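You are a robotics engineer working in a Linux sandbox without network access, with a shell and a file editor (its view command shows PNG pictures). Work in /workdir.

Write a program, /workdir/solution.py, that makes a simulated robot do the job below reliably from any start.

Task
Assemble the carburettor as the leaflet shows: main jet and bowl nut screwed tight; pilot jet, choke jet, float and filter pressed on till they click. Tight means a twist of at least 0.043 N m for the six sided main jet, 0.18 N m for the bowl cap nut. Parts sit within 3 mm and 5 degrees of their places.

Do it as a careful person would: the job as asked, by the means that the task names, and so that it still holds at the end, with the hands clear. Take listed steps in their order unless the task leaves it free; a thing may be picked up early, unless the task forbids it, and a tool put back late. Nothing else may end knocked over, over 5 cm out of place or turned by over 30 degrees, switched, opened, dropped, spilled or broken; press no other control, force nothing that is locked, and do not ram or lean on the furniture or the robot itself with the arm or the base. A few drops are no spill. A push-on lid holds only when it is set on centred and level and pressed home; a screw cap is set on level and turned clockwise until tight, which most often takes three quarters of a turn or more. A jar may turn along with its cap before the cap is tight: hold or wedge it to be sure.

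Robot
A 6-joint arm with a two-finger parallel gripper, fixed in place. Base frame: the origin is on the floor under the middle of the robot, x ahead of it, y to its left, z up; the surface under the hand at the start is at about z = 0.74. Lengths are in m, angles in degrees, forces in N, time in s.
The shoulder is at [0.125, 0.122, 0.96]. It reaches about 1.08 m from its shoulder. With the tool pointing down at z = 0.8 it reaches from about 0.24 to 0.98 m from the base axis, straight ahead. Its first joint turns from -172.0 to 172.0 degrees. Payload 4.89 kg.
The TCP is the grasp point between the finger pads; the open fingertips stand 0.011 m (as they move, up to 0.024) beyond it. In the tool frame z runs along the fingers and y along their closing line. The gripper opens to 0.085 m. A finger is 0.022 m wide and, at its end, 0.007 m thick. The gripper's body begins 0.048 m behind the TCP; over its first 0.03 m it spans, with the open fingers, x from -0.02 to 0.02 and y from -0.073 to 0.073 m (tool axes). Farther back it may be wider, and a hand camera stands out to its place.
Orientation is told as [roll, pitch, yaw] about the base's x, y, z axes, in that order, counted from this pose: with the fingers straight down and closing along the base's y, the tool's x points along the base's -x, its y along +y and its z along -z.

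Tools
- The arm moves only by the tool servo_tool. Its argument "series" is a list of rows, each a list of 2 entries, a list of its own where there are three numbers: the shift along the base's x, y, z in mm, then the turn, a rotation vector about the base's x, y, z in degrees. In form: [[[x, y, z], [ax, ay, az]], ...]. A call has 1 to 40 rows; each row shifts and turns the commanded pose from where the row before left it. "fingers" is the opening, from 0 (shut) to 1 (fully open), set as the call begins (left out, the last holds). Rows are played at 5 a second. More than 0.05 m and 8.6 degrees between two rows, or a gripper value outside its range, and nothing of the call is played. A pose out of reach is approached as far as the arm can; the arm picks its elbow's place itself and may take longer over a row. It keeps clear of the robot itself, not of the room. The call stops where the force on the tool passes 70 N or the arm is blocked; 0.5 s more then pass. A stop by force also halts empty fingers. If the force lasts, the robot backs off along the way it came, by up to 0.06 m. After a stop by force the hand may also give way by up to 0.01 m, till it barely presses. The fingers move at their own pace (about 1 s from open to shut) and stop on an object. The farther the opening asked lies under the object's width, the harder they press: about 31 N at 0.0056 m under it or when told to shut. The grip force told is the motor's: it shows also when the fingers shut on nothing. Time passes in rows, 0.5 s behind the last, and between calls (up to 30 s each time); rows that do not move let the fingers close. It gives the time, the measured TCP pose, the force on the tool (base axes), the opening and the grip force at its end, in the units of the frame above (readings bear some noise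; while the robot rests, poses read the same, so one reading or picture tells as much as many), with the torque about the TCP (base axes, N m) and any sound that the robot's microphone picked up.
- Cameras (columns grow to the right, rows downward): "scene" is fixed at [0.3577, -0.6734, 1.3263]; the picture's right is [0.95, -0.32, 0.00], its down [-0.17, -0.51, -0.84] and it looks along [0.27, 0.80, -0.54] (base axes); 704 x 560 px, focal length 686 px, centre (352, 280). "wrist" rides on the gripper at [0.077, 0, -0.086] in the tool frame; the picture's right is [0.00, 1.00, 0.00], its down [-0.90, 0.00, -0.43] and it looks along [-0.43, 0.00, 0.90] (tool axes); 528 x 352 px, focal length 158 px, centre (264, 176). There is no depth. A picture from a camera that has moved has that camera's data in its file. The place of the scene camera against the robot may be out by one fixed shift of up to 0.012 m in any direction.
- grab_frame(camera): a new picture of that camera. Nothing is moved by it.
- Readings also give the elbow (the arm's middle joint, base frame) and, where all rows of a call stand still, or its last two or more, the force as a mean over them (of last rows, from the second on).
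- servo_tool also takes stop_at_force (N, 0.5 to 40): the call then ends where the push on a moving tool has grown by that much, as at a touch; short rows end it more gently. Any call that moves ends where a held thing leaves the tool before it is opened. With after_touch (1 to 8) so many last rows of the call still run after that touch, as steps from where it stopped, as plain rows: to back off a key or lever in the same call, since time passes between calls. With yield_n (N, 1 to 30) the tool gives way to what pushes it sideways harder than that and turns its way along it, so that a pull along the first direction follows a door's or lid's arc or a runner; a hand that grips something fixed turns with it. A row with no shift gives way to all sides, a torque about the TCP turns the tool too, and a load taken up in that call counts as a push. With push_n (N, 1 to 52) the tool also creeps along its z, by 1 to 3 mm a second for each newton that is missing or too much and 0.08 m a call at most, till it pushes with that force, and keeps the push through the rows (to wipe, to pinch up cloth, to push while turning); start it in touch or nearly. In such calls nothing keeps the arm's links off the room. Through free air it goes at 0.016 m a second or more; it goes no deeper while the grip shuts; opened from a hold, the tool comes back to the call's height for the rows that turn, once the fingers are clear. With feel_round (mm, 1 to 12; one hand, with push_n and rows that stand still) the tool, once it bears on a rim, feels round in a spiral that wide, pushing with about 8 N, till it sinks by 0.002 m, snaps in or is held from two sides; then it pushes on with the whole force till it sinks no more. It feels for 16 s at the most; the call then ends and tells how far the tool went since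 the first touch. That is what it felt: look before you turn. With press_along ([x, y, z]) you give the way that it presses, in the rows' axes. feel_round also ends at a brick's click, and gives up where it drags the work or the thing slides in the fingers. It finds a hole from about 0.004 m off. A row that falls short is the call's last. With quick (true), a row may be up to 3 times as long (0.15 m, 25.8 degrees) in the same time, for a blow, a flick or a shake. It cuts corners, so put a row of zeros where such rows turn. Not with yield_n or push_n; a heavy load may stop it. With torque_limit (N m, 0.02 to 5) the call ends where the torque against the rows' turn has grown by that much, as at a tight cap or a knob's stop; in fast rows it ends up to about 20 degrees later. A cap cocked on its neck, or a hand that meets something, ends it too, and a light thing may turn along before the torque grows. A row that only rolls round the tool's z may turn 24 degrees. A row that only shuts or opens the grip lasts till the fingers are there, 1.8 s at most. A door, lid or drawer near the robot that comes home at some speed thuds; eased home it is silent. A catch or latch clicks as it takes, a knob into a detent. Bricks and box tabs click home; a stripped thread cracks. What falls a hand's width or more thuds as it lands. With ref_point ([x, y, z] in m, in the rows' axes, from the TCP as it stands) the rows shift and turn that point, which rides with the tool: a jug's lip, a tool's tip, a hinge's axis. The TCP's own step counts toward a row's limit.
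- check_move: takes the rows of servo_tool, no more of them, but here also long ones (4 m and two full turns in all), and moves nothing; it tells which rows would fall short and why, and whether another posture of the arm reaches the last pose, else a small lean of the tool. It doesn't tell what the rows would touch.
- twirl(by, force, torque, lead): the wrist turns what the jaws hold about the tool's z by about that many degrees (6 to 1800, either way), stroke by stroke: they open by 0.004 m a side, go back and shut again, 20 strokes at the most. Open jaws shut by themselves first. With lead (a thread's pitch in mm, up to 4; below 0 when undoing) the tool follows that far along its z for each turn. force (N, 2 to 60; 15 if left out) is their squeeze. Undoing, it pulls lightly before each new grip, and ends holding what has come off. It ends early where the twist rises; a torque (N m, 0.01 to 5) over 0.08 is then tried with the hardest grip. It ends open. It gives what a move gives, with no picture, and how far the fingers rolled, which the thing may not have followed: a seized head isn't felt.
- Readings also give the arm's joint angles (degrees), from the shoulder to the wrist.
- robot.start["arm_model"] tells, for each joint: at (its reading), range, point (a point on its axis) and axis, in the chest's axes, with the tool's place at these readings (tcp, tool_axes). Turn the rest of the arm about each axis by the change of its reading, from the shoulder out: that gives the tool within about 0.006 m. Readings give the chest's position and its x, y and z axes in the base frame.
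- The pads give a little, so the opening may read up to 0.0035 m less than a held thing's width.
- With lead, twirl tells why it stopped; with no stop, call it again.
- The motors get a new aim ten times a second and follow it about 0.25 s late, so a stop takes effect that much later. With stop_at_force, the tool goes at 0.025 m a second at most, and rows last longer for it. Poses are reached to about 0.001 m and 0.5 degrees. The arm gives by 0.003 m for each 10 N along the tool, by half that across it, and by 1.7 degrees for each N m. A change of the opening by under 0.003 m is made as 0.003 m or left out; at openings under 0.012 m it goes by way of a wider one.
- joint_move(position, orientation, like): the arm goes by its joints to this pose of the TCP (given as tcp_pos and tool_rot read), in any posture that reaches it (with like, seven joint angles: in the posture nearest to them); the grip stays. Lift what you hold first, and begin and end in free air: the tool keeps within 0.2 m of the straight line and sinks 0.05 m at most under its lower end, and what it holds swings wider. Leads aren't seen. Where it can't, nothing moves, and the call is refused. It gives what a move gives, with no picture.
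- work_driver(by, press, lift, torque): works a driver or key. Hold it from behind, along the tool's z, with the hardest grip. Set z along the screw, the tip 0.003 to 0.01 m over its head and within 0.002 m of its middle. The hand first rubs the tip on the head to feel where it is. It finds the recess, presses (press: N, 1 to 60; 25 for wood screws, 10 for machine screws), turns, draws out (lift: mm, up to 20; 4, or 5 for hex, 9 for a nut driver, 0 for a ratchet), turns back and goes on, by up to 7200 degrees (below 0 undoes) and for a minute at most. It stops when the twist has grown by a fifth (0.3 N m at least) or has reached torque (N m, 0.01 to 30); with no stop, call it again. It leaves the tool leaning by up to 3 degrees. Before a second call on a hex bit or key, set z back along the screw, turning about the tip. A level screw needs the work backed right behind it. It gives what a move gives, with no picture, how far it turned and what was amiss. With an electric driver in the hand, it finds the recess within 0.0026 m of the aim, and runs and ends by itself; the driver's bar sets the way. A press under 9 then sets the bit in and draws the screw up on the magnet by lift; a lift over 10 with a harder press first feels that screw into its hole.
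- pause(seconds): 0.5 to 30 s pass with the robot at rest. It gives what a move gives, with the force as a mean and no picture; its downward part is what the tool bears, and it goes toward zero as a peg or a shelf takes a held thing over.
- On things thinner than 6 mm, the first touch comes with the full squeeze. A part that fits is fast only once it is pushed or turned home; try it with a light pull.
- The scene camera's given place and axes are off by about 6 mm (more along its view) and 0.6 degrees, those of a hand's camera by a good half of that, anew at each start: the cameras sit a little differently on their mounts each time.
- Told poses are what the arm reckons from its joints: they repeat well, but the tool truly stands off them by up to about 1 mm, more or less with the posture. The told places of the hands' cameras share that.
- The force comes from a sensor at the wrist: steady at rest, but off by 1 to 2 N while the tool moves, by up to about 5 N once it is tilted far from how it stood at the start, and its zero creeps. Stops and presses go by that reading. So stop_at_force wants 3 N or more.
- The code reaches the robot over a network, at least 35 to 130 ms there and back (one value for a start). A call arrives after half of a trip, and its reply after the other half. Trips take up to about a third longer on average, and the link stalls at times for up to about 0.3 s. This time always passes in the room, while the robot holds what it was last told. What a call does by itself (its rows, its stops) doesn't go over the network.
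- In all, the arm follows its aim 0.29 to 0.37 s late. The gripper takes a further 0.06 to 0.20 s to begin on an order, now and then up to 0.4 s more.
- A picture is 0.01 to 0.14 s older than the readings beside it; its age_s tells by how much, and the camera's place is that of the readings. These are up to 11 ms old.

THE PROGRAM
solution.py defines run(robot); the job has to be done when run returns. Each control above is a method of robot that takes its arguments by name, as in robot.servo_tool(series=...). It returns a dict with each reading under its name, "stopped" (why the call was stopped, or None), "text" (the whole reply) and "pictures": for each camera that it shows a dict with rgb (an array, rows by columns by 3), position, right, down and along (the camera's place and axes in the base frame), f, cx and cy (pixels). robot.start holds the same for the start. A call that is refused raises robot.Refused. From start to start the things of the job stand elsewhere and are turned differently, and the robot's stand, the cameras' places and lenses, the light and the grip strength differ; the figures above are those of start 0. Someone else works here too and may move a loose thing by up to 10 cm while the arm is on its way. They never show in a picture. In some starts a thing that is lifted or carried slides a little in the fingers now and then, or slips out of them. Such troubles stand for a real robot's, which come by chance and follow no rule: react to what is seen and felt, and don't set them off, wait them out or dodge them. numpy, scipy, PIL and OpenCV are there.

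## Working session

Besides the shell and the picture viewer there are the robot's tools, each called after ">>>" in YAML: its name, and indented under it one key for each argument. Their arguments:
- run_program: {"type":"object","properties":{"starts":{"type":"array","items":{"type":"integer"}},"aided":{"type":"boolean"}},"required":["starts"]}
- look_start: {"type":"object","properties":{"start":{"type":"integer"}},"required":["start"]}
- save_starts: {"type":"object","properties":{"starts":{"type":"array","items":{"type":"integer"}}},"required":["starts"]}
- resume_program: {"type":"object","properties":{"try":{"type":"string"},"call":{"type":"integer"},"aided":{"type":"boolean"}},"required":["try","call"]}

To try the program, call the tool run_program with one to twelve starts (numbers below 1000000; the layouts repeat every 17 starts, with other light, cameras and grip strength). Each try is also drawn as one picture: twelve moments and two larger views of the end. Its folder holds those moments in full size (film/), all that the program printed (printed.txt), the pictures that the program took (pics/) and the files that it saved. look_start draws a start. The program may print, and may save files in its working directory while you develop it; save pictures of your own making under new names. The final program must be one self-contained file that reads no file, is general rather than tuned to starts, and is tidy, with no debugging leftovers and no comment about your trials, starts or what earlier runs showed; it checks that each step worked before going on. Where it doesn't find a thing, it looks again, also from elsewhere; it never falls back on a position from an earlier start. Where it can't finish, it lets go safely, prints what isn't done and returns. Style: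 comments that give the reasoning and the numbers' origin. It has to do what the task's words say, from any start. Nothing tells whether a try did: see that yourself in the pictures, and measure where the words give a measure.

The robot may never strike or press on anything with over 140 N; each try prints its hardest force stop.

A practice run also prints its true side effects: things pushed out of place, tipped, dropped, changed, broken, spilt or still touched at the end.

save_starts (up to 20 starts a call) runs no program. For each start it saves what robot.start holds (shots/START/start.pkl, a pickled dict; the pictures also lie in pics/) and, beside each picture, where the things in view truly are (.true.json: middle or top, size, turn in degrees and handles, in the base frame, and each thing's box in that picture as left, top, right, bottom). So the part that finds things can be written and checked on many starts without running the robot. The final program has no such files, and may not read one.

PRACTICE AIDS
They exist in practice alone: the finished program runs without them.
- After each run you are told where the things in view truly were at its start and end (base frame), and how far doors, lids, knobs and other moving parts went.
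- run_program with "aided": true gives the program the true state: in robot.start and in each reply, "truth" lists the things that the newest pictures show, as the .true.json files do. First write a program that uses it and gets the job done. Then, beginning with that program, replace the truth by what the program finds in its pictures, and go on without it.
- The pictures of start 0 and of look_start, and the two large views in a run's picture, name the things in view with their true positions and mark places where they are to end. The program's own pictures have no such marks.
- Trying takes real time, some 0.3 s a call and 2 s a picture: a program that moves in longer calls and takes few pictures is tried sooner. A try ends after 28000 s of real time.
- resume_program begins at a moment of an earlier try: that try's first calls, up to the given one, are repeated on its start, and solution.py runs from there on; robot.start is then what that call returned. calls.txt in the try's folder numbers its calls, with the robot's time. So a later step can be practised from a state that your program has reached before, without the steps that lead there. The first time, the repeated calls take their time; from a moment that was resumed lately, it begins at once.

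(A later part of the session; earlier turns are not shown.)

```bash
cd /workdir && ls runs/061_start1010 runs/061_start1010/pics | head -150 | tr '\n' ' '; cat runs/061_start1010/printed.txt; cat src/g_world.py
```

```text
runs/061_start1010: calls.txt film film.png pics printed.txt solution.py  runs/061_start1010/pics: 000_scene.json 000_scene.png 000_wrist.json 000_wrist.png 003_wrist.json 003_wrist.png 005_wrist.json 005_wrist.png 008_wrist.json 008_wrist.png 010_wrist.json 010_wrist.png 013_wrist.json 013_wrist.png 015_wrist.json 015_wrist.png 018_wrist.json 018_wrist.png 021_wrist.json 021_wrist.png 023_wrist.json 023_wrist.png 025_wrist.json 025_wrist.png 028_wrist.json 028_wrist.png 030_wrist.json 030_wrist.png 032_wrist.json 032_wrist.png 035_wrist.json 035_wrist.png 037_wrist.json 037_wrist.png 040_wrist.json 040_wrist.png 042_wrist.json 042_wrist.png 044_wrist.json 044_wrist.png 047_wrist.json 047_wrist.png 049_wrist.json 049_wrist.png 051_wrist.json 051_wrist.png 054_wrist.json 054_wrist.png 056_wrist.json 056_wrist.png 059_wrist.json 059_wrist.png 061_wrist.json 061_wrist.png 064_wrist.json 064_wrist.png 081_wrist.json 081_wrist.png 084_wrist.json 084_wrist.png 087_wrist.json 087_wrist.png 096_wrist.json 096_wrist.png 129_wrist.json 129_wrist.png 131_wrist.json 131_wrist.png 134_wrist.json 134_wrist.png 146_wrist.json 146_wrist.png 162_wrist.json 162_wrist.png 164_wrist.json 164_wrist.png 166_wrist.json 166_wrist.png 168_wrist.json 168_wrist.png 170_wrist.json 170_wrist.png 173_wrist.json 173_wrist.png 175_wrist.json 175_wrist.png 177_wrist.json 177_wrist.png 179_wrist.json 179_wrist.png 181_wrist.json 181_wrist.png 183_wrist.json 183_wrist.png 186_wrist.json 186_wrist.png 188_wrist.json 188_wrist.png 190_wrist.json 190_wrist.png 192_wrist.json 192_wrist.png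 194_wrist.json 194_wrist.png 197_wrist.json 197_wrist.png 199_wrist.json 199_wrist.png 201_wrist.json 201_wrist.png 203_wrist.json 203_wrist.png 205_wrist.json 205_wrist.png 207_wrist.json 207_wrist.png 209_wrist.json 209_wrist.png 211_wrist.json 211_wrist.png 215_wrist.json 215_wrist.png 217_wrist.json 217_wrist.png 219_wrist.json 219_wrist.png 221_wrist.json 221_wrist.png 223_wrist.json 223_wrist.png 225_wrist.json 225_wrist.png 227_wrist.json 227_wrist.png 230_wrist.json 230_wrist.png 232_wrist.json 232_wrist.png 234_wrist.json 234_wrist.png 236_wrist.json needle: it was not found on the bench
needle: it was not found on the bench
needle: the hand has no room to take it
needle: the fingers did not close on it
Not fitted: needle, tube, main jet, float, gasket, bowl, washer, nut, filter


# ---------------------------------------------------------------------------
# Looking round and getting about.
# ---------------------------------------------------------------------------

CONVINCING = 0.33  # a thing that is there has a likeness of 0.4 to 0.8, most others under 0.3
CLEAR = 40.0       # the hand passes over all loose things, of which the tallest is the tube (32 mm)
BOARDS = ('fuse block', 'jet block', 'peg block', 'ribbed board')
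ALIKE = ('pilot jet', 'main jet')   # small and all brass
WRIST_EYE, WRIST_GAZE = np.array([77.0, 0, -86]), np.array([-0.43, 0, 0.9])   # as told, in the tool's frame


def aimed(target, yaw, lean, distance):
    """The tool pose whose camera has the target in the middle of its picture, from this distance."""
    return shift(*target) @ turn(z=yaw) @ turn(y=lean) @ DOWN @ shift(*-WRIST_EYE - distance * WRIST_GAZE)


class World:
    """Where the things are believed to be, and the looks and moves that keep that up to date."""

    def __init__(self, arm):
        self.arm, self.camera = arm, Camera()
        self.table, self.bench = TABLE, None
        self.poses = {}
        self.fitted = set()
        self.leads = {}        # other places where a thing may be
        self.origins = {}      # where each part that has been in the hand was first taken
        self.first_views = []  # the bench as it was before that
        self.used = []         # places where a part has been laid down
        # What has gone wrong with the part in work:
        self.misses = []       # places where the fingers shut on nothing, or found no room
        self.failed = []       # tool poses from which it could not be taken
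        self.leniency = 0.0    # how much less likeness will do, after searches in vain
        self.tried = []        # camera places from which it has been looked for in this search

    @property
    def body(self):
        return self.poses['body']

    def others(self, *without):
        """[(shape, pose), ...] of all things but these."""
        return [(SHAPES[name], pose) for name, pose in self.poses.items() if name not in without]

    def room(self, *without):
        poses = {name: T for name, T in self.poses.items() if name not in without}
        return Room(self.arm, self.table, poses, self.failed)

    def foot(self, name, pose=None):
        """The point of the table under a thing's middle."""
        return np.r_[apply(self.poses[name] if pose is None else pose, SHAPES[name].middle)[:2], self.table]

    def free_spots(self, name, near):
        """Points of the bench round the body with room for a part, the roomiest and nearest first."""
        x, y = np.mgrid[-200:61:20, -320:321:20]
        spots = apply(self.body, np.c_[x.ravel(), y.ravel(), np.zeros(x.size)])
        clutter = np.vstack([apply(T, SKINS[n])[:, :2] for n, T in self.poses.items() if n != name])
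        gap = np.minimum(cKDTree(clutter).query(spots[:, :2])[0], inside(self.bench[1], spots) - 25)
        gap -= SHAPES[name].radius
        merit, found = np.minimum(gap, 50) - 0.04 * norm(spots - near), []
        # Where a part has been laid before, it has evidently not helped.
        merit -= 10 * sum(norm(spots - spot) < 30 for spot in self.used)
        for k in np.argsort(-merit):
            if gap[k] > 8 and all(norm(spots[k] - spot) > 45 for spot in found):
                found.append(spots[k])
        return found[:6]

    def look(self):
        picture = self.arm.robot.grab_frame(camera='wrist')['pictures']['wrist']
        return View(picture, self.camera, (self.arm.pose, self.arm.width))

    def ways(self, start, end):
        """Lists of corners from one pose to another, the most direct and lowest first."""
        def lifted(T, height):
            poses = (raised(T, z) for z in np.linspace(max(height - T[2, 3], 0), 0, 8))
            return next((U for U in poses if self.arm.posture(U)[2] < 0.97), T)

        middle = shift(*(start + end)[:3, 3] / 2) @ turn(z=heading(end[:3, 3])) @ DOWN
        upright = shift(*end[:3, 3]) @ turn(z=lean_and_yaw(end)[1]) @ DOWN
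        back = shift(*-150 * self.body[:3, 0])
        for between in ([], [middle], [upright], [back @ middle, back @ end], [back @ start, back @ upright]):
            for height in (0, 60, 90, 130, 170, 220, 280, 340):
                yield [lifted(T, self.table + height) for T in (start, *between, end)]

    def travel(self, goal, load=None):
        """Up, across and down to the goal, no higher than it takes to keep 8 mm from everything.

        Nearer than that, the hand goes slowly and stops at a touch. With a load, it goes at 0.12 m
        a second: a part that slips out then falls near by.
        """
        arm, room = self.arm, Room(self.arm, self.table + CLEAR - 12, self.poses, reserve=0)
        opening = arm.opening, arm.width
        above = next((T for T in (raised(goal, z) for z in range(0, 200, 8)) if room(T, opening, load) >= 8), goal)
        for way in self.ways(arm.aim, above):
            poses = way[:1] + [T for A, B in zip(way, way[1:]) for T in arm.between(A, B, 15)]
            if all(room(T, opening, load) >= 8 for T in poses[::-1]):
                # The arm lags behind its aim, so it rests for two rows at each corner, lest that be cut.
                corners = [T for T in way if min(np.abs(T - U).max() for U in (arm.aim, above)) > 0.01]
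                step = ROW_SHIFT if load is None else 24
                if (arm.move(*[T for T in corners for _ in range(3)], above, step=step, rest=2)
                        or above[2, 3] > goal[2, 3] and arm.lower(goal[2, 3], 6, 5)):
                    raise Trouble('the hand met something on its way')
                return
        raise Trouble('there is no free way for the hand')

    def look_from(self, poses):
        """Pictures from those of the poses that leave room, raised if need be."""
        views, room = [], self.room()
        self.arm.opening = FULL_OPENING
        for pose in poses:
            for T in (raised(pose, height) for height in (0, 30, 70)):
                if room(T, FULL_OPENING) >= 10:
                    self.travel(T)
                    views.append(self.look())
                    break
        return views

    def find_body(self):
        """Finds the body, the leaflets, and how the wrist camera truly sits."""
        def best(view, centre, reach):
            # The body looks much the same from behind, but it is set up to face the robot.
            found = [(score, T) for score, T in find([view], 'body', centre, reach) if T[:2, 0] @ T[:2, 3] > 0]
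            return found[0][1] if found and found[0][0] > 0.25 else None

        def overview(T):
            # At 320 mm the fingertips pass over the leaflets, which are 265 mm tall.
            high = raised(self.arm.aim, max(self.table + 320 - self.arm.aim[2, 3], 0))
            self.arm.move(high, T @ shift(z=320) @ DOWN, rest=2)
            return self.look()

        def guesses():
            yield best(View(self.arm.robot.start['pictures']['scene'], Camera()), np.array([600, 0, TABLE]), 700)
            for swing in (0, -40, 40, -80, 80):
                place = turn(z=swing) @ shift(620, 0, TABLE)
                yield best(overview(place), place[:3, 3], 350)

        for guess in guesses():
            view = None if guess is None else overview(guess)
            body = view and best(view, guess[:3, 3], 80)
            if body is not None:
                self.poses = {'body': body}
                self.find_leaflets([view])
                # Views that differ in yaw and lean tell the camera's place apart from the body's.
                views = self.look_from(body @ aimed((0, 0, 85), yaw, lean, 190) for yaw, lean in
                                       ((-90, 0), (-60, -25), (0, 20), (0, -20), (60, -25), (90, 0)))
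                body = refine(views, SHAPES['body'], body, (4, 4, 1, 0, 0, 2), (10, 6, 3, 2, 1), calibrate=True)
                body = refine(views, SHAPES['body'], body, (2, 2, 2, 0, 0, 1), (1, 0, 0, 0), calibrate=True)
                if len(views) > 3 and likeness(views, SHAPES['body'], body) > CONVINCING:
                    self.poses['body'], self.table = body, body[2, 3]
                    return [view] + views
                self.camera.correction = np.eye(4)
        raise Trouble('the carburettor body was not found')

    def find_leaflets(self, views):
        """They stand loose and tall, so they are known before the hand comes down."""
        poses = sorted(find_leaflets(views, self.body), key=lambda T: norm((T - self.body)[:3, 3]))
        self.poses.update(zip(('leaflet', 'other leaflet'), poses))

    def sweep(self, yaw=0):
        """Pictures of the whole bench from about 240 mm up: 1.5 mm a pixel, which shows the needle."""
        front = [shift(-100, y, 165) @ turn(z=yaw) for y in (300, 100, -100, -300)]
        back = [shift(60, y, 160) @ turn(y=-15) @ turn(z=yaw) for y in (-300, -100, 100, 300)]
        return self.look_from(self.body @ T @ DOWN for T in front + back)

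    def survey(self):
        """Finds all things, the large ones first, as they hide and mimic the small ones."""
        close = self.find_body()
        wide = self.sweep()
        self.find_leaflets(wide + close[:1])
        self.bench = find_bench(wide + close[:1], self.body)
        by_size = ('fuse block', 'jet block', 'bowl', 'peg block', 'gasket', 'float', 'filter', 'washer', 'nut',
                   'choke jet', 'tube', *ALIKE, 'needle')
        self.first_views = wide + close
        self.take_stock(self.first_views, by_size)
        missing = [name for name in by_size + ('ribbed board',) if name not in self.poses]
        if missing:
            self.take_stock(self.sweep(70) + wide, missing)
        # The jet block's rib hardly shows, but the washer lies on it.
        if 'jet block' in self.poses and 'washer' in self.poses:
            if apply(inv(self.poses['jet block']), self.foot('washer'))[0] < 0:
                self.poses['jet block'] = self.poses['jet block'] @ turn(z=180)

    def take_stock(self, views, names, fallen=False, centre=None, reach=480):
        """Looks for these things in the views. Notes the likeliest pose of each, and other leads."""
        centre = self.body[:3, 3] if centre is None else centre
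        alike = {}
        for name in names:
            others = self.others(*names[names.index(name):], *alike)
            found = self.weigh(name, find(views, name, centre, reach, others, self.bench, 10, fallen), others)
            self.leads[name] = []
            for score, pose in found:
                point = self.foot(name, pose)
                new = all(norm(point - lead) > 10 for lead in self.leads[name])
                if new and score > CONVINCING - 0.07 - self.leniency:
                    self.leads[name].append(point)
            found = [candidate for candidate in found if candidate[0] > CONVINCING]
            if name in ALIKE and set(ALIKE) <= set(names):
                alike[name] = found
                if len(alike) == 2:
                    self.share_out(alike)
                    alike = {}
            elif found:
                self.poses[name] = found[0][1]
                # The gasket hides much of its board, but is set out squarely on it.
                if name == 'gasket' and self.poses[name][2, 3] > self.table + 13 and 'ribbed board' not in self.poses:
                    self.poses['ribbed board'] = raised(self.poses[name], -14)

    def weigh(self, name, found, others):
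        """Marks down unlikely candidates: one that would stick in the body's foot, an untouched part that
        doesn't rest as parts are set out, and for a fallen one, whatever looked like it before it fell
        (such as the corner of a board)."""
        shape, weighed = SHAPES[name], []
        for score, pose in found:
            if pose[2, 3] < self.table + 40:
                depth = -SHAPES['body'].distances(apply(inv(self.body) @ pose, shape.corners)).min()
                score -= 0.05 * np.clip(depth - 1.2, 0, 3)
            if name not in self.origins:
                score -= 0.08 * (abs(pose[2, 2] - RESTS[name][0][0][2, 2]) > 0.5)
            elif score > 0.2 and norm(self.foot(name, pose) - self.origins[name]) > shape.radius + 8:
                before = best_views(self.first_views, apply(pose, shape.middle), shape.radius, others)
                score -= max((likeness(before, shape, pose, others) or 0) - 0.2, 0)
            weighed.append((score, pose))
        return sorted(weighed, key=lambda f: -f[0])

    def share_out(self, found):
        """The two brass jets look alike: each gets the place that suits the pair best."""
        (one, ones), (other, others) = found.items()
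        pairs = [(a + b, A, B) for a, A in ones + [(0, None)] for b, B in others + [(0, None)]
                 if A is None or B is None or norm(self.foot(one, A) - self.foot(other, B)) > 8]
        _, A, B = max(pairs, key=lambda pair: pair[0])
        self.poses.update({name: T for name, T in ((one, A), (other, B)) if T is not None})

    def look_at(self, target, distances, clear=lambda eye: True):
        """Two pictures of a point, from as near as there is room and from different sides."""
        room, views = self.room(), []
        for _ in range(2):
            swing, roll = self.arm.posture(self.arm.aim)[:2]
            rolls = sorted(range(-150, 151, 30), key=lambda r: abs(r - np.clip(roll, -100, 100)))
            for T in (aimed(target, swing - r, lean, distance)
                      for distance in distances for lean in (0, -15, 15) for r in rolls):
                eye = apply(T, WRIST_EYE)
                if (all(norm(eye - view.eye) > 0.5 * distances[0] for view in views)
                        and room.from_above(T, FULL_OPENING, 10) >= 10 and clear(eye)):
                    views += self.look_from([T])
                    break
        return views

    def look_closely(self, point, name, distances=(150, 185, 230, 290)):
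        """Pictures of the place where a thing is thought to be: unhidden and from new sides, if that can be."""
        target, others = point + (0, 0, BLOTS[name][2]), self.others(name)
        rim = target + rod(min(SHAPES[name].radius, 20), 0, 0, sides=6)[:6]
        for share, apart in ((0.1, 40), (0.1, 0), (0.6, 0), (1.1, 0)):
            views = self.look_at(target, distances, lambda eye: hidden(rim, eye, others).mean() < share
                                 and all(norm(eye - old) >= apart for old in self.tried))
            if views:
                break
        self.tried += [view.eye for view in views]
        return views

    def recognise(self, name, point, wanted):
        """Looks closely whether the part is at this place with the wanted likeness. Returns the views if it is."""
        rivals = [n for n in ALIKE if n != name and n not in self.fitted] if name in ALIKE else []
        rivals_here = [n for n in rivals if n in self.poses and norm(self.foot(n) - point) < 7]
        others = self.others(name, *rivals_here)
        # This near the tower, it can only lie on top of the body.
        if norm(point - self.body[:3, 3]) < 35:
            views = self.look_from(self.body @ aimed((0, 0, 90), yaw, 0, 170) for yaw in (-135, -45, 45, 135))
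            found, wanted = find_on_body(views, name, self.body, others), min(wanted, 0.35)
        else:
            views = self.look_closely(point, name)
            found = find(views, name, point, SHAPES[name].radius + 12, others, self.bench, 3, True)
        found = self.weigh(name, found, others)
        log('  see', name, [round(float(f[0]), 2) for f in found[:4]])  # DEV
        if not found:
            return None
        score, pose = polish(views, name, found[0][1], others)
        # A middling fit may mean that it leans on something, above all once it has fallen. That is tried
        # from the best candidate for each way of resting, and believed only if it fits clearly better.
        if score < (0.62 if name in self.origins else 0.4):
            starts = {tuple(T[2, :3].round(1)): T for _, T in found[::-1]}
            free_score, free = leaning(views, name, list(starts.values()), self.table, others)
            askew = max(norm(free[2, :3] - pose[2, :3]) / 0.12, abs(underside(name, free) - underside(name, pose)) / 2)
            if askew > 1 and free_score > max(score + 0.06, 0.42):
                log('  leaning', score, free_score, free)  # DEV
                score, pose = free_score, free
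        if self.weigh(name, [(score, pose)], others)[0][0] < wanted:
            return None
        pose = right_way_up(views, name, pose, others)
        for rival in rivals:
            better = find(views, rival, self.foot(name, pose), 6, self.others(name, rival), self.bench, 1, True)
            log('  rival', [round(float(f[0]), 2) for f in better[:2]])  # DEV
            if better and better[0][0] > score + 0.02:
                self.poses[rival] = better[0][1]
                return None
        self.poses[name] = pose
        return views

    def locate(self, name, last_seen=None):
        """Finds a part for grasping: where it was, else round there, else anywhere on the bench.

        Stage 0 looks at its last place, 1 and 2 look round that (someone may move a thing by 100 mm, and
        a fallen one rolls), and 3 to 5 sweep the bench from three sides.
        The wider the search has been, and the more often in vain, the less likeness is asked.
        """
        self.tried = []
        if last_seen is None and name in self.poses:
            last_seen = self.foot(name)
        for stage, wanted in enumerate((0.44, 0.42, 0.4, 0.37, CONVINCING, CONVINCING)):
            fallen = name in self.origins or stage > 3
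            if stage in (1, 2) and last_seen is not None:
                views = self.look_closely(last_seen, name, (220, 290) if stage == 1 else (290, 350))
                self.take_stock(views, [name], fallen, last_seen, 130 * stage)
            elif stage > 2:
                self.take_stock(self.sweep(70 * (stage - 4)), [name], fallen)
            leads = [self.foot(name)] if name in self.poses else []
            leads += [p for p in self.leads.pop(name, [])[:3] if all(norm(p - lead) > 10 for lead in leads)]
            if stage in (2, 5) and name in self.origins:
                leads.append(self.body[:3, 3])
            for point in leads:
                self.poses.pop(name, None)
                # Where it could not be taken three times, something else looks like it.
                if sum(norm(point - miss) < 5 for miss in self.misses) < 3:
                    views = self.recognise(name, point, wanted - self.leniency)
                    if views:
                        self.check_neighbours(views, name)
                        return views
        self.leniency += 0.05
        raise Lost('it was not found on the bench')

    def check_neighbours(self, views, name):
        """Someone may have moved a thing: those that these views show to be gone are looked for anew."""
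        for other in [n for n in self.poses if n in PARTS + BOARDS and n != name and n not in self.fitted]:
            shape, pose, point = SHAPES[other], self.poses[other], self.foot(other)
            near = [view for view in best_views(views, point + (0, 0, 10), shape.radius, self.others(other))
                    if view.lookup(view.open, apply(pose, shape.corners)).all()]
            if (near and norm(point - self.foot(name)) < 220
                    and (likeness(near, shape, pose, self.others(other)) or 1) < 0.12):
                log('  gone?', other)  # DEV
                wider = views + self.look_closely(point, other, (250, 320))
                # A part that isn't found again here is looked for when its turn comes.
                if other in PARTS:
                    del self.poses[other]
                self.take_stock(wider, [other], other in PARTS, point, 130)
```

View /workdir/runs/061_start1010/film.png

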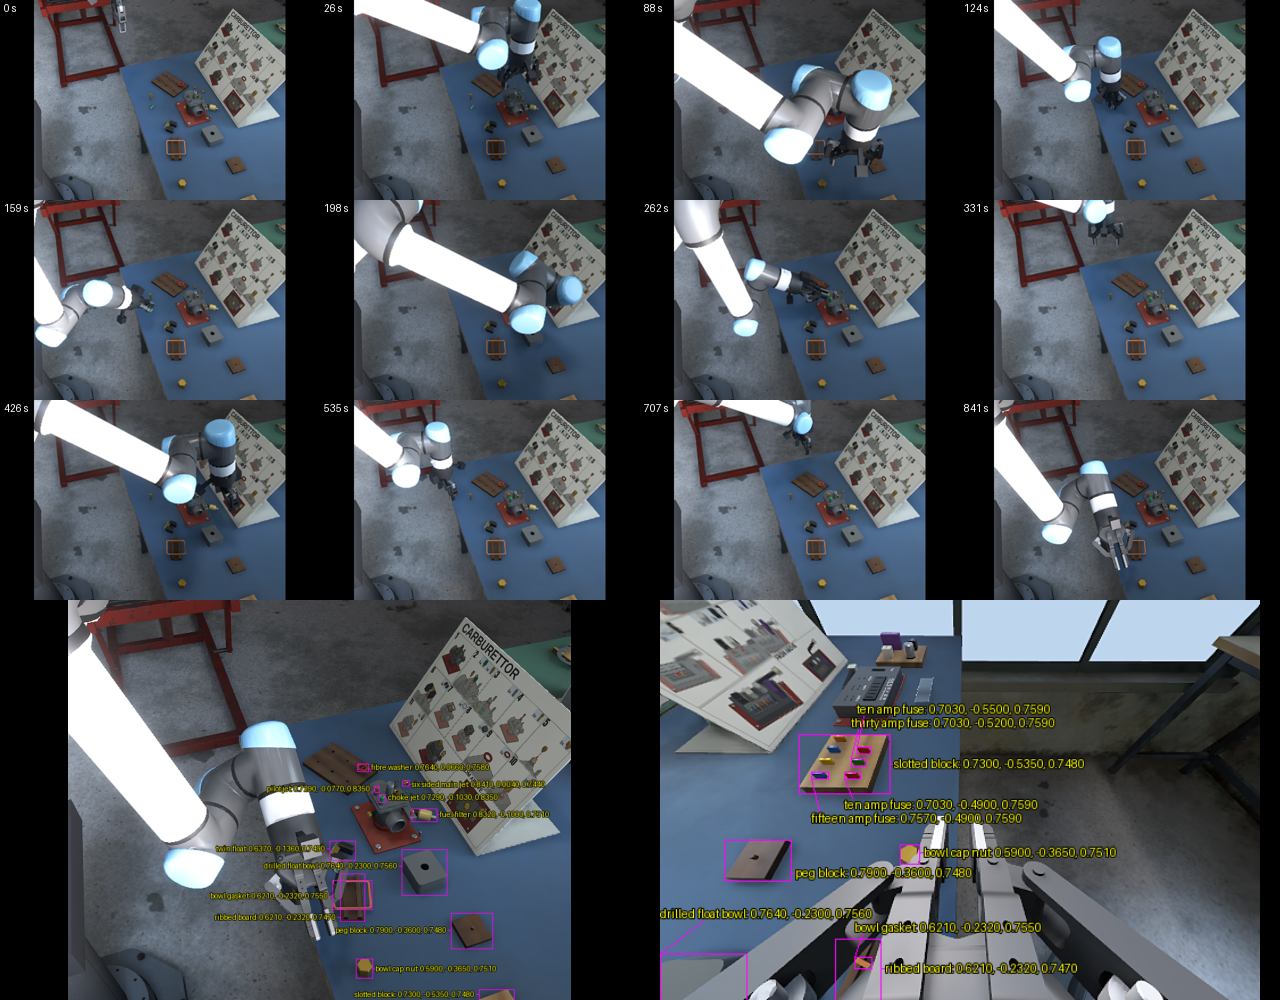

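```bash
cd /workdir && for s in 7 24 41 58 75 92 109 126 143 160; do ls -d runs/*_start$s 2>/dev/null; done | tr '\n' ' '; echo; cat dev/lg.sh; dev/lg.sh 057_start160 'survey|plan needle' 400; dev/lg.sh 056_start143 'survey|plan needle' 400; cat src/f_find.py
```

```text
runs/027_start7 runs/047_start7 runs/036_start24 runs/037_start24 runs/042_start24 runs/048_start109 runs/053_start126 runs/056_start143 runs/057_start160 
#!/bin/bash
# lg.sh run regex : compact log
grep -E "$2" /workdir/runs/$1/log.txt | sed -E 's/ the force on the tool/ F/; s/the twist at the wrist rose.*/TQ/; s/body <([^|]*)\|[^>]*>/b\1/; s/np.float64//; s/^ +//; s/-0\.0([,>| ])/0\1/g; s/([<,| ])0\.0([,>| ])/\10\2/g' | cut -c1-${3:-130}
50 p15 survey {'body': [750.0, -90.0], 'leaflet': [986.0, -10.0], 'other leaflet': [991.0, -768.0], 'fuse block': [729.0, -539.0], 'jet block': [721.0, 96.0], 'bowl': [764.0, -230.0], 'peg block': [790.0, -360.0], 'gasket': [621.0, -232.0], 'ribbed board': [621.0, -232.0], 'float': [636.0, -136.0], 'filter': [832.0, -99.0], 'washer': [764.0, 67.0], 'nut': [590.0, -364.0], 'choke jet': [600.0, -12.
209 p27 plan needle <52.9,-52.1,0|0,0,1.0> ((1.8), 2) TRUE 0.4,-0.5,0.9 tilt 0
50 p15 survey {'body': [751.0, -90.0], 'leaflet': [984.0, -14.0], 'other leaflet': [991.0, -774.0], 'fuse block': [731.0, -537.0], 'jet block': [723.0, 95.0], 'bowl': [765.0, -230.0], 'peg block': [791.0, -360.0], 'gasket': [622.0, -232.0], 'ribbed board': [622.0, -232.0], 'float': [638.0, -137.0], 'filter': [834.0, -100.0], 'washer': [765.0, 66.0], 'nut': [591.0, -365.0], 'choke jet': [602.0, -13
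446 p75 plan needle <53.6,-52.8,0|0,0.0,-0.2> ((1.8), 0) TRUE -1.4,0.5,-0.5 tilt 0


# ---------------------------------------------------------------------------
# Finding things.
# ---------------------------------------------------------------------------

# In the leaflet's order.
PARTS = ('choke jet', 'pilot jet', 'needle', 'tube', 'main jet', 'float', 'gasket', 'bowl', 'washer', 'nut', 'filter')


def underside(name, pose):
    return apply(pose, SHAPES[name].corners)[:, 2].min()


def resting(name, x=0.0, y=0.0):
    """The thing turned about x and y, with its middle over the origin and its lowest point at z = 0."""
    T = turn(x=x, y=y)
    return shift(*-apply(T, SHAPES[name].middle)[:2], -underside(name, T)) @ T


# The ways that a thing can rest, the usual one first: (turn about x, turn about y, the yaw after
# which it looks the same again, 0 for a round thing). A lying part has its x up.
LYING, UPRIGHT, ON_HEAD = (0, -90, 360), (0, 0, 0), (180, 0, 0)
RESTS = {name: [(resting(name, x, y), period) for x, y, period in ways] for name, ways in {
    'body': [(0, 0, 360)], 'jet block': [(0, 0, 180)], 'ribbed board': [(0, 0, 180)], 'peg block': [(0, 0, 90)],
    'fuse block': [(0, 0, 180)], 'gasket': [(0, 0, 180)], 'washer': [UPRIGHT],
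    'choke jet': [LYING, UPRIGHT, ON_HEAD], 'pilot jet': [LYING, UPRIGHT, ON_HEAD],
    'main jet': [LYING, (0, 0, 60), (180, 0, 60)], 'filter': [LYING, UPRIGHT],
    'needle': [UPRIGHT, LYING, ON_HEAD], 'tube': [UPRIGHT, (0, -85.4, 360), ON_HEAD],
    'float': [(0, 0, 360), (90, 0, 360), (180, 0, 360), (0, 90, 360), (0, -90, 360)],
    'bowl': [(0, 0, 180), (90, 0, 360), (0, 90, 360), (180, 0, 180)],
    'nut': [(0, 0, 60), LYING, (180, 0, 60)]}.items()}

# The steps in which a part that isn't round looks the same when turned about its axis.
SAME_AFTER = {'main jet': 60, 'nut': 60, 'float': 360, 'gasket': 180, 'bowl': 180}

# The colour that gives a thing away, the radius of that blot, and its height over the table.
BLOTS = {'body': ('red', 55, 6), 'jet block': ('wood', 55, 10), 'ribbed board': ('wood', 30, 10),
         'peg block': ('wood', 25, 10), 'fuse block': ('pine', 55, 16), 'choke jet': ('green', 6, 5),
         'pilot jet': ('brass', 6, 4), 'main jet': ('brass', 6, 5), 'filter': ('cream', 13, 11),
         'needle': ('steel', 4, 10), 'tube': ('brass', 8, 16), 'float': ('black', 20, 10),
         'gasket': ('orange', 45, 15), 'bowl': ('grey', 32, 20), 'washer': ('red', 14, 18), 'nut': ('brass', 13, 12)}

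# The two thin parts are set out on ribs of this height, so that the fingers can reach under them.
SET_OUT_AT = {'gasket': [14], 'washer': [17]}


def inside(outline, points):
    """How far the points lie within an outline that is given by its half planes."""
    return -(points[:, :2] @ outline[:, :2].T + outline[:, 2]).max(1)


def plan_of(views, colour, points, others, bench=None, on_boards=False):
    """How much of a colour the views show at these points. Where they disagree, it counts less."""
    values, weights = [], []
    for view in views:
        weight = view.lookup(unclaimed(view, colour, others, on_boards), points) / view.grain(points) ** 2
        value = view.lookup(view.colours[colour], points) / 255
        if bench is not None:
            table, outline = bench
            behind = view.eye + (points - view.eye) * (view.eye[2] - table) / (view.eye[2] - points[:, 2:])
            weight *= inside(outline, behind) > 5
        values.append(value)
        weights.append(weight)
    values, weights = np.array(values), np.array(weights)
    share = weights / np.maximum(weights.sum(0), 1e-9)
    mean = (share * values).sum(0)
    doubt = np.sqrt((share * (values - mean) ** 2).sum(0))
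    return np.maximum(mean - 0.4 * doubt, 0) * (1 - 0.5 * share.max(0) ** 3)


def find_bench(views, body):
    """The bench's height and the half planes of its outline: the rectangle round the largest blue area."""
    x, y = np.mgrid[-400:400:4, -600:600:4]
    points = apply(body, np.c_[x.ravel(), y.ravel(), np.zeros(x.size)])
    blue = plan_of(views, 'bench', points, [(SHAPES['body'], body)]).reshape(x.shape) > 0.45
    labels, _ = ndimage.label(ndimage.binary_opening(blue, iterations=2))
    largest = labels.ravel() == 1 + np.bincount(labels.ravel())[1:].argmax()
    corners = cv2.boxPoints(cv2.minAreaRect(points[largest, :2].astype(np.float32)))
    return body[2, 3], ConvexHull(corners).equations


def blots(views, name, centre, reach, others, bench, count, on_boards):
    """The places within reach of the centre (which lies on the table) where the thing's colour stands out."""
    if not views:
        return []
    colour, radius, height = BLOTS[name]
    step = max(radius / 4, 1.5)
    n = int(reach / step) + 8
    grid = np.dstack([*np.mgrid[-n:n + 1, -n:n + 1] * step, np.full((2 * n + 1,) * 2, height)])
    points = centre + grid.reshape(-1, 3)
    wanted = norm(grid[..., :2]).ravel() < reach + 2 * radius
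    if bench is not None:
        wanted &= inside(bench[1], points) > 0
    for shape, pose in others:
        if shape is SHAPES['leaflet']:
            x, y, _ = apply(inv(pose), points).T
            wanted &= (x < -4) | (np.abs(y) > 225)
    plan = np.zeros(grid.shape[:2])
    plan.flat[wanted] = plan_of(views, colour, points[wanted], others, bench, on_boards)
    # A blot of the thing's size stands out from a surround three times as wide.
    size = radius / step
    merit = cv2.GaussianBlur(plan, (0, 0), 0.55 * size) - cv2.GaussianBlur(plan, (0, 0), 1.5 * size)
    if bench is None:
        # The floor and the furniture have all kinds of colours, but no bench round them.
        blue = plan_of(views, 'bench', points, others).reshape(plan.shape)
        merit *= ramp(cv2.GaussianBlur(blue, (0, 0), 1.5 * size), 0.03, 0.2)
    merit *= (merit == ndimage.maximum_filter(merit, int(3 * size) + 1)) & (norm(grid[..., :2]) < reach)
    order = np.argsort(-merit.ravel())[:count]
    return list(points[order[merit.flat[order] > max(0.004, 0.15 * merit.max())]])


def best_views(views, point, radius, others, count=4):
    """The views that show a thing of this radius at this point, the sharpest and most whole first."""
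    rim = point + rod(radius + 3, 0, 0, sides=8)[:8]

    def blur(view):
        shown = (view.lookup(view.open, rim) > 0) & ~hidden(rim, view.eye, others)
        return view.grain(point) / (0.05 + shown.mean() ** 2)

    views = [view for view in views if view.sees(point) and not hidden(point[None], view.eye, others)[0]]
    return sorted(views, key=blur)[:count]


def levels(name, point, table, others, margin):
    """The heights on which a thing within a margin of this point may rest: the table, the red
    plate, boards and their ribs."""
    tops = [(table, -np.inf)]
    for shape, pose in others if name in PARTS else ():
        local = apply(inv(pose), point)[:2]
        for colour, corners in shape.solids if shape is not SHAPES['washer'] else ():
            beyond = np.maximum(corners.min(0)[:2] - local, local - corners.max(0)[:2]).max()
            if colour in ('red', 'wood') and beyond < margin:
                tops.append((table + corners[:, 2].max(), beyond))
    lowest = max(top for top, beyond in tops if beyond < -margin)
    # The gasket and the washer are set out on ribs, which may not be known yet.
    return {top for top, _ in tops if top >= lowest} | {table + h for h in SET_OUT_AT.get(name, ())}


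def resting_near(views, name, point, level, rests, others):
    """The poses in which the thing best fits the pictures, resting on a level near this point."""
    shape = SHAPES[name]
    for rest, period in rests if views else ():
        poses = [shift(*point[:2], level) @ turn(z=yaw) @ rest for yaw in np.arange(0, max(period, 1), 15)]
        patches = [Patch(view, shape, poses[0], 0.8 * shape.radius, others) for view in views[:2]]
        matches = [max((p.match(pose) for p in patches), key=lambda m: m[0] * m[1]) for pose in poses]
        scores = np.array([score * shown for score, shown, _ in matches])
        # The outline tells a hexagon's yaw badly, so its edges are tried from every start.
        peak = (scores >= np.roll(scores, 1)) & (scores >= np.roll(scores, -1)) | (period == 60)
        slack = round(np.clip(0.2 * shape.radius / views[0].grain(point), 2, 6))
        for k in np.argsort(-scores * peak)[:min(peak.sum(), 3)]:
            yield refine(views, shape, matches[k][2], (4, 4, 0, 0, 0, 10), (slack, 2, 1, 0), others)


def find(views, name, centre, reach, others=(), bench=None, count=6, fallen=False):
    """Candidates for a thing, [(likeness, pose), ...], the likeliest first.

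    One that has `fallen` may rest in any way and on anything; otherwise it is as things are set out.
    """
    shape, table, found = SHAPES[name], centre[2], []
    places = blots(views, name, centre, reach, others, bench, count, False)
    if fallen:
        places += [blot for blot in blots(views, name, centre, reach, others, bench, count, True)
                   if all(norm(blot - place) > 0.5 * shape.radius for place in places)]
    for blot in places:
        for level in levels(name, blot, table, others, 0.4 * shape.radius + 5):
            near = best_views(views, np.r_[blot[:2], max(blot[2], level + 4)], shape.radius, others)
            for pose in resting_near(near, name, blot, level, RESTS[name][:None if fallen else 1], others):
                if level in levels(name, apply(pose, shape.middle), table, others, 0.3 * shape.radius + 1):
                    found.append((likeness(near, shape, pose, others) or 0.0, pose))
    return sorted(found, key=lambda f: -f[0])


def misfit(name, pose, table, others):
    """By how much a part would float or stick in something. It may be 1.5 mm: a board that it fell on
    may have been jolted."""
    skin = apply(pose, np.vstack([SKINS[name], SHAPES[name].centres]))
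    gap = min(other.distances(apply(inv(T), skin)).min() for other, T in others)
    return max(abs(gap) - 1.5, 0) + 2 * max(table - 1.5 - skin[:, 2].min(), 0)


def find_on_body(views, name, body, others):
    """Candidates for a part that has fallen on the body. No colour stands out there, so all places are tried."""
    shape, found = SHAPES[name], []
    steps = np.linspace(-22, 22, int(44 / shape.radius) + 1) if shape.radius < 30 else [0]
    # It rests on the top of the bowl, or else the deck. What is too large for that lies
    # across the sockets or the tower.
    covered = PARTS.index(name) > PARTS.index('bowl')
    for x, y, z in product(steps, steps, [112.5] if covered else [84] if shape.radius < 20 else [84, 96, 108]):
        point = apply(body, (x, y, z + 4))
        near = best_views(views, point, shape.radius, others)
        for pose in resting_near(near, name, point, body[2, 3] + z, RESTS[name], others):
            if misfit(name, pose, body[2, 3], others) < (0.01 if shape.radius < 20 else 6):
                found.append((likeness(views, shape, pose, others) or 0.0, pose))
    return sorted(found, key=lambda f: -f[0])[:30]


def polish(views, name, pose, others):
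    """Tries the fit from a few other yaws: a frame's inner and outer edges can trap it."""
    shape = SHAPES[name]
    found = [(likeness(views, shape, pose, others) or 0.0, pose)]
    middle = apply(pose, shape.middle)
    for yaw in (-9, -6, -3, 0, 3, 6, 9) if name in SAME_AFTER or abs(pose[2, 2]) < 0.5 else ():
        start = shift(*middle) @ turn(z=yaw) @ shift(*-middle) @ pose
        start = Patch(views[0], shape, start, 6, others).match(start)[2]
        start = refine(views, shape, start, (3, 3, 0, 0, 0, 4), (2, 1, 0, 0), others)
        found.append((likeness(views, shape, start, others) or 0.0, start))
    return max(found, key=lambda f: f[0])


def leaning(views, name, starts, table, others):
    """The best fit with the height and lean set free, as (likeness, pose): a fallen part may lean on something.

    The fit is nudged every way from each start, and then twice more from the best two.
    """
    shape, found = SHAPES[name], [(0.0, starts[0])]
    nudges = ([(turn(*14 * turn(z=angle)[:3, 0]), 0.15 * shape.radius) for angle in range(0, 360, 60)]
              + [(turn(z=angle), 0) for angle in (-20, 20)] + [(np.eye(4), height) for height in (0, -4, 4)])
    for _ in range(3):
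        for start in starts:
            middle = apply(start, shape.middle)
            ray = views[0].eye - middle
            for nudge, height in nudges:
                pose = shift(*middle + ray * height / ray[2]) @ nudge @ shift(*-middle) @ start
                pose = refine(views, shape, pose, (4, 4, 4, 12, 12, 8), (4, 3, 2, 1, 0), others)
                score = likeness(views, shape, pose, others) or 0.0
                found.append((score - 0.02 * misfit(name, pose, table, others), pose))
        found.sort(key=lambda f: -f[0])
        starts = [pose for _, pose in found[:2]]
    return found[0]


def bowl_is_upright(views, pose):
    """The bowl has the same outline either way up. Open side up, it's darker inside than at its rim."""
    sides = np.array([(s, t) for s in (-1, 1) for t in np.linspace(-0.7, 0.7, 8)])
    sides = np.vstack([sides, sides[:, ::-1]])
    rim, within = (apply(pose, np.c_[sides * (29.1 - d, 33.2 - d), np.full(len(sides), 31)]) for d in (1.4, 6))
    rim, within = (np.hstack([view.lookup(view.rgb.sum(2), points) for view in views]) for points in (rim, within))
    shown = (rim > 0) & (within > 0)
    log('  rim', np.median(within[shown] / rim[shown]))  # DEV
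    return not shown.any() or np.median(within[shown] / rim[shown]) > 0.85


def float_is_upright(views, pose, others):
    """Only its hinge tells: it stands 2.9 mm over the middle of the lobes, or as much under it.

    The fit of its height comes out about 1 mm low.
    """
    lobes, hinge = Shape(float_solids()[:2]), Shape(float_solids()[2:])
    midway = pose @ shift(z=-2.9)
    seen = refine(views, hinge, midway, (2, 2, 5, 0, 0, 2), (3, 2, 1, 0), others + [(lobes, pose)])
    log('  hinge', seen[2, 3] - midway[2, 3])  # DEV
    return seen[2, 3] - midway[2, 3] > -1.2


def right_way_up(views, name, pose, others):
    """The pose of a bowl or float that lies flat, turned over if a closer look says so."""
    if name not in ('bowl', 'float') or abs(pose[2, 2]) < 0.8:
        return pose
    turned = pose @ shift(z=2 * SHAPES[name].middle[2]) @ turn(y=180)
    up, down = (pose, turned) if pose[2, 2] > 0 else (turned, pose)
    upright = bowl_is_upright(views, up) if name == 'bowl' else float_is_upright(views, up, others)
    return up if upright else down


def find_leaflets(views, body):
    """Poses of the leaflets behind the body: a 420 mm lower edge, with white behind it and bench before it."""
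    step = 3.0
    x, y = np.mgrid[-40:360:step, -1000:600:step]
    points = apply(body, np.c_[x.ravel(), y.ravel(), np.zeros(x.size)])
    white, bench = (plan_of(views, c, points, [(SHAPES['body'], body)]) for c in ('white', 'bench'))
    plan = (white - bench).reshape(x.shape).astype(np.float32)
    dx, dy = np.mgrid[-105:106:step, -240:241:step]
    scores, yaws = [], np.arange(-20.0, 21.0)
    for yaw in yaws:
        u, v = np.tensordot(turn(z=-yaw)[:2, :2], [dx, dy], 1)
        sheet = (u > 0) & (u < 12) & (np.abs(v) < 210)
        around = (u > -12) & (u < 12) & ~sheet
        scores.append(cv2.filter2D(plan, -1, (sheet / sheet.sum() - around / around.sum()).astype(np.float32)))
    scores, found = np.array(scores), []
    # Pure white behind pure bench would score 2.
    while scores.max() > 0.8:
        k, i, j = np.unravel_index(scores.argmax(), scores.shape)
        found.append(body @ shift(x[i, j], y[i, j]) @ turn(z=yaws[k]))
        scores[:, np.abs(y - y[i, j]) < 420] = 0
    return found
```

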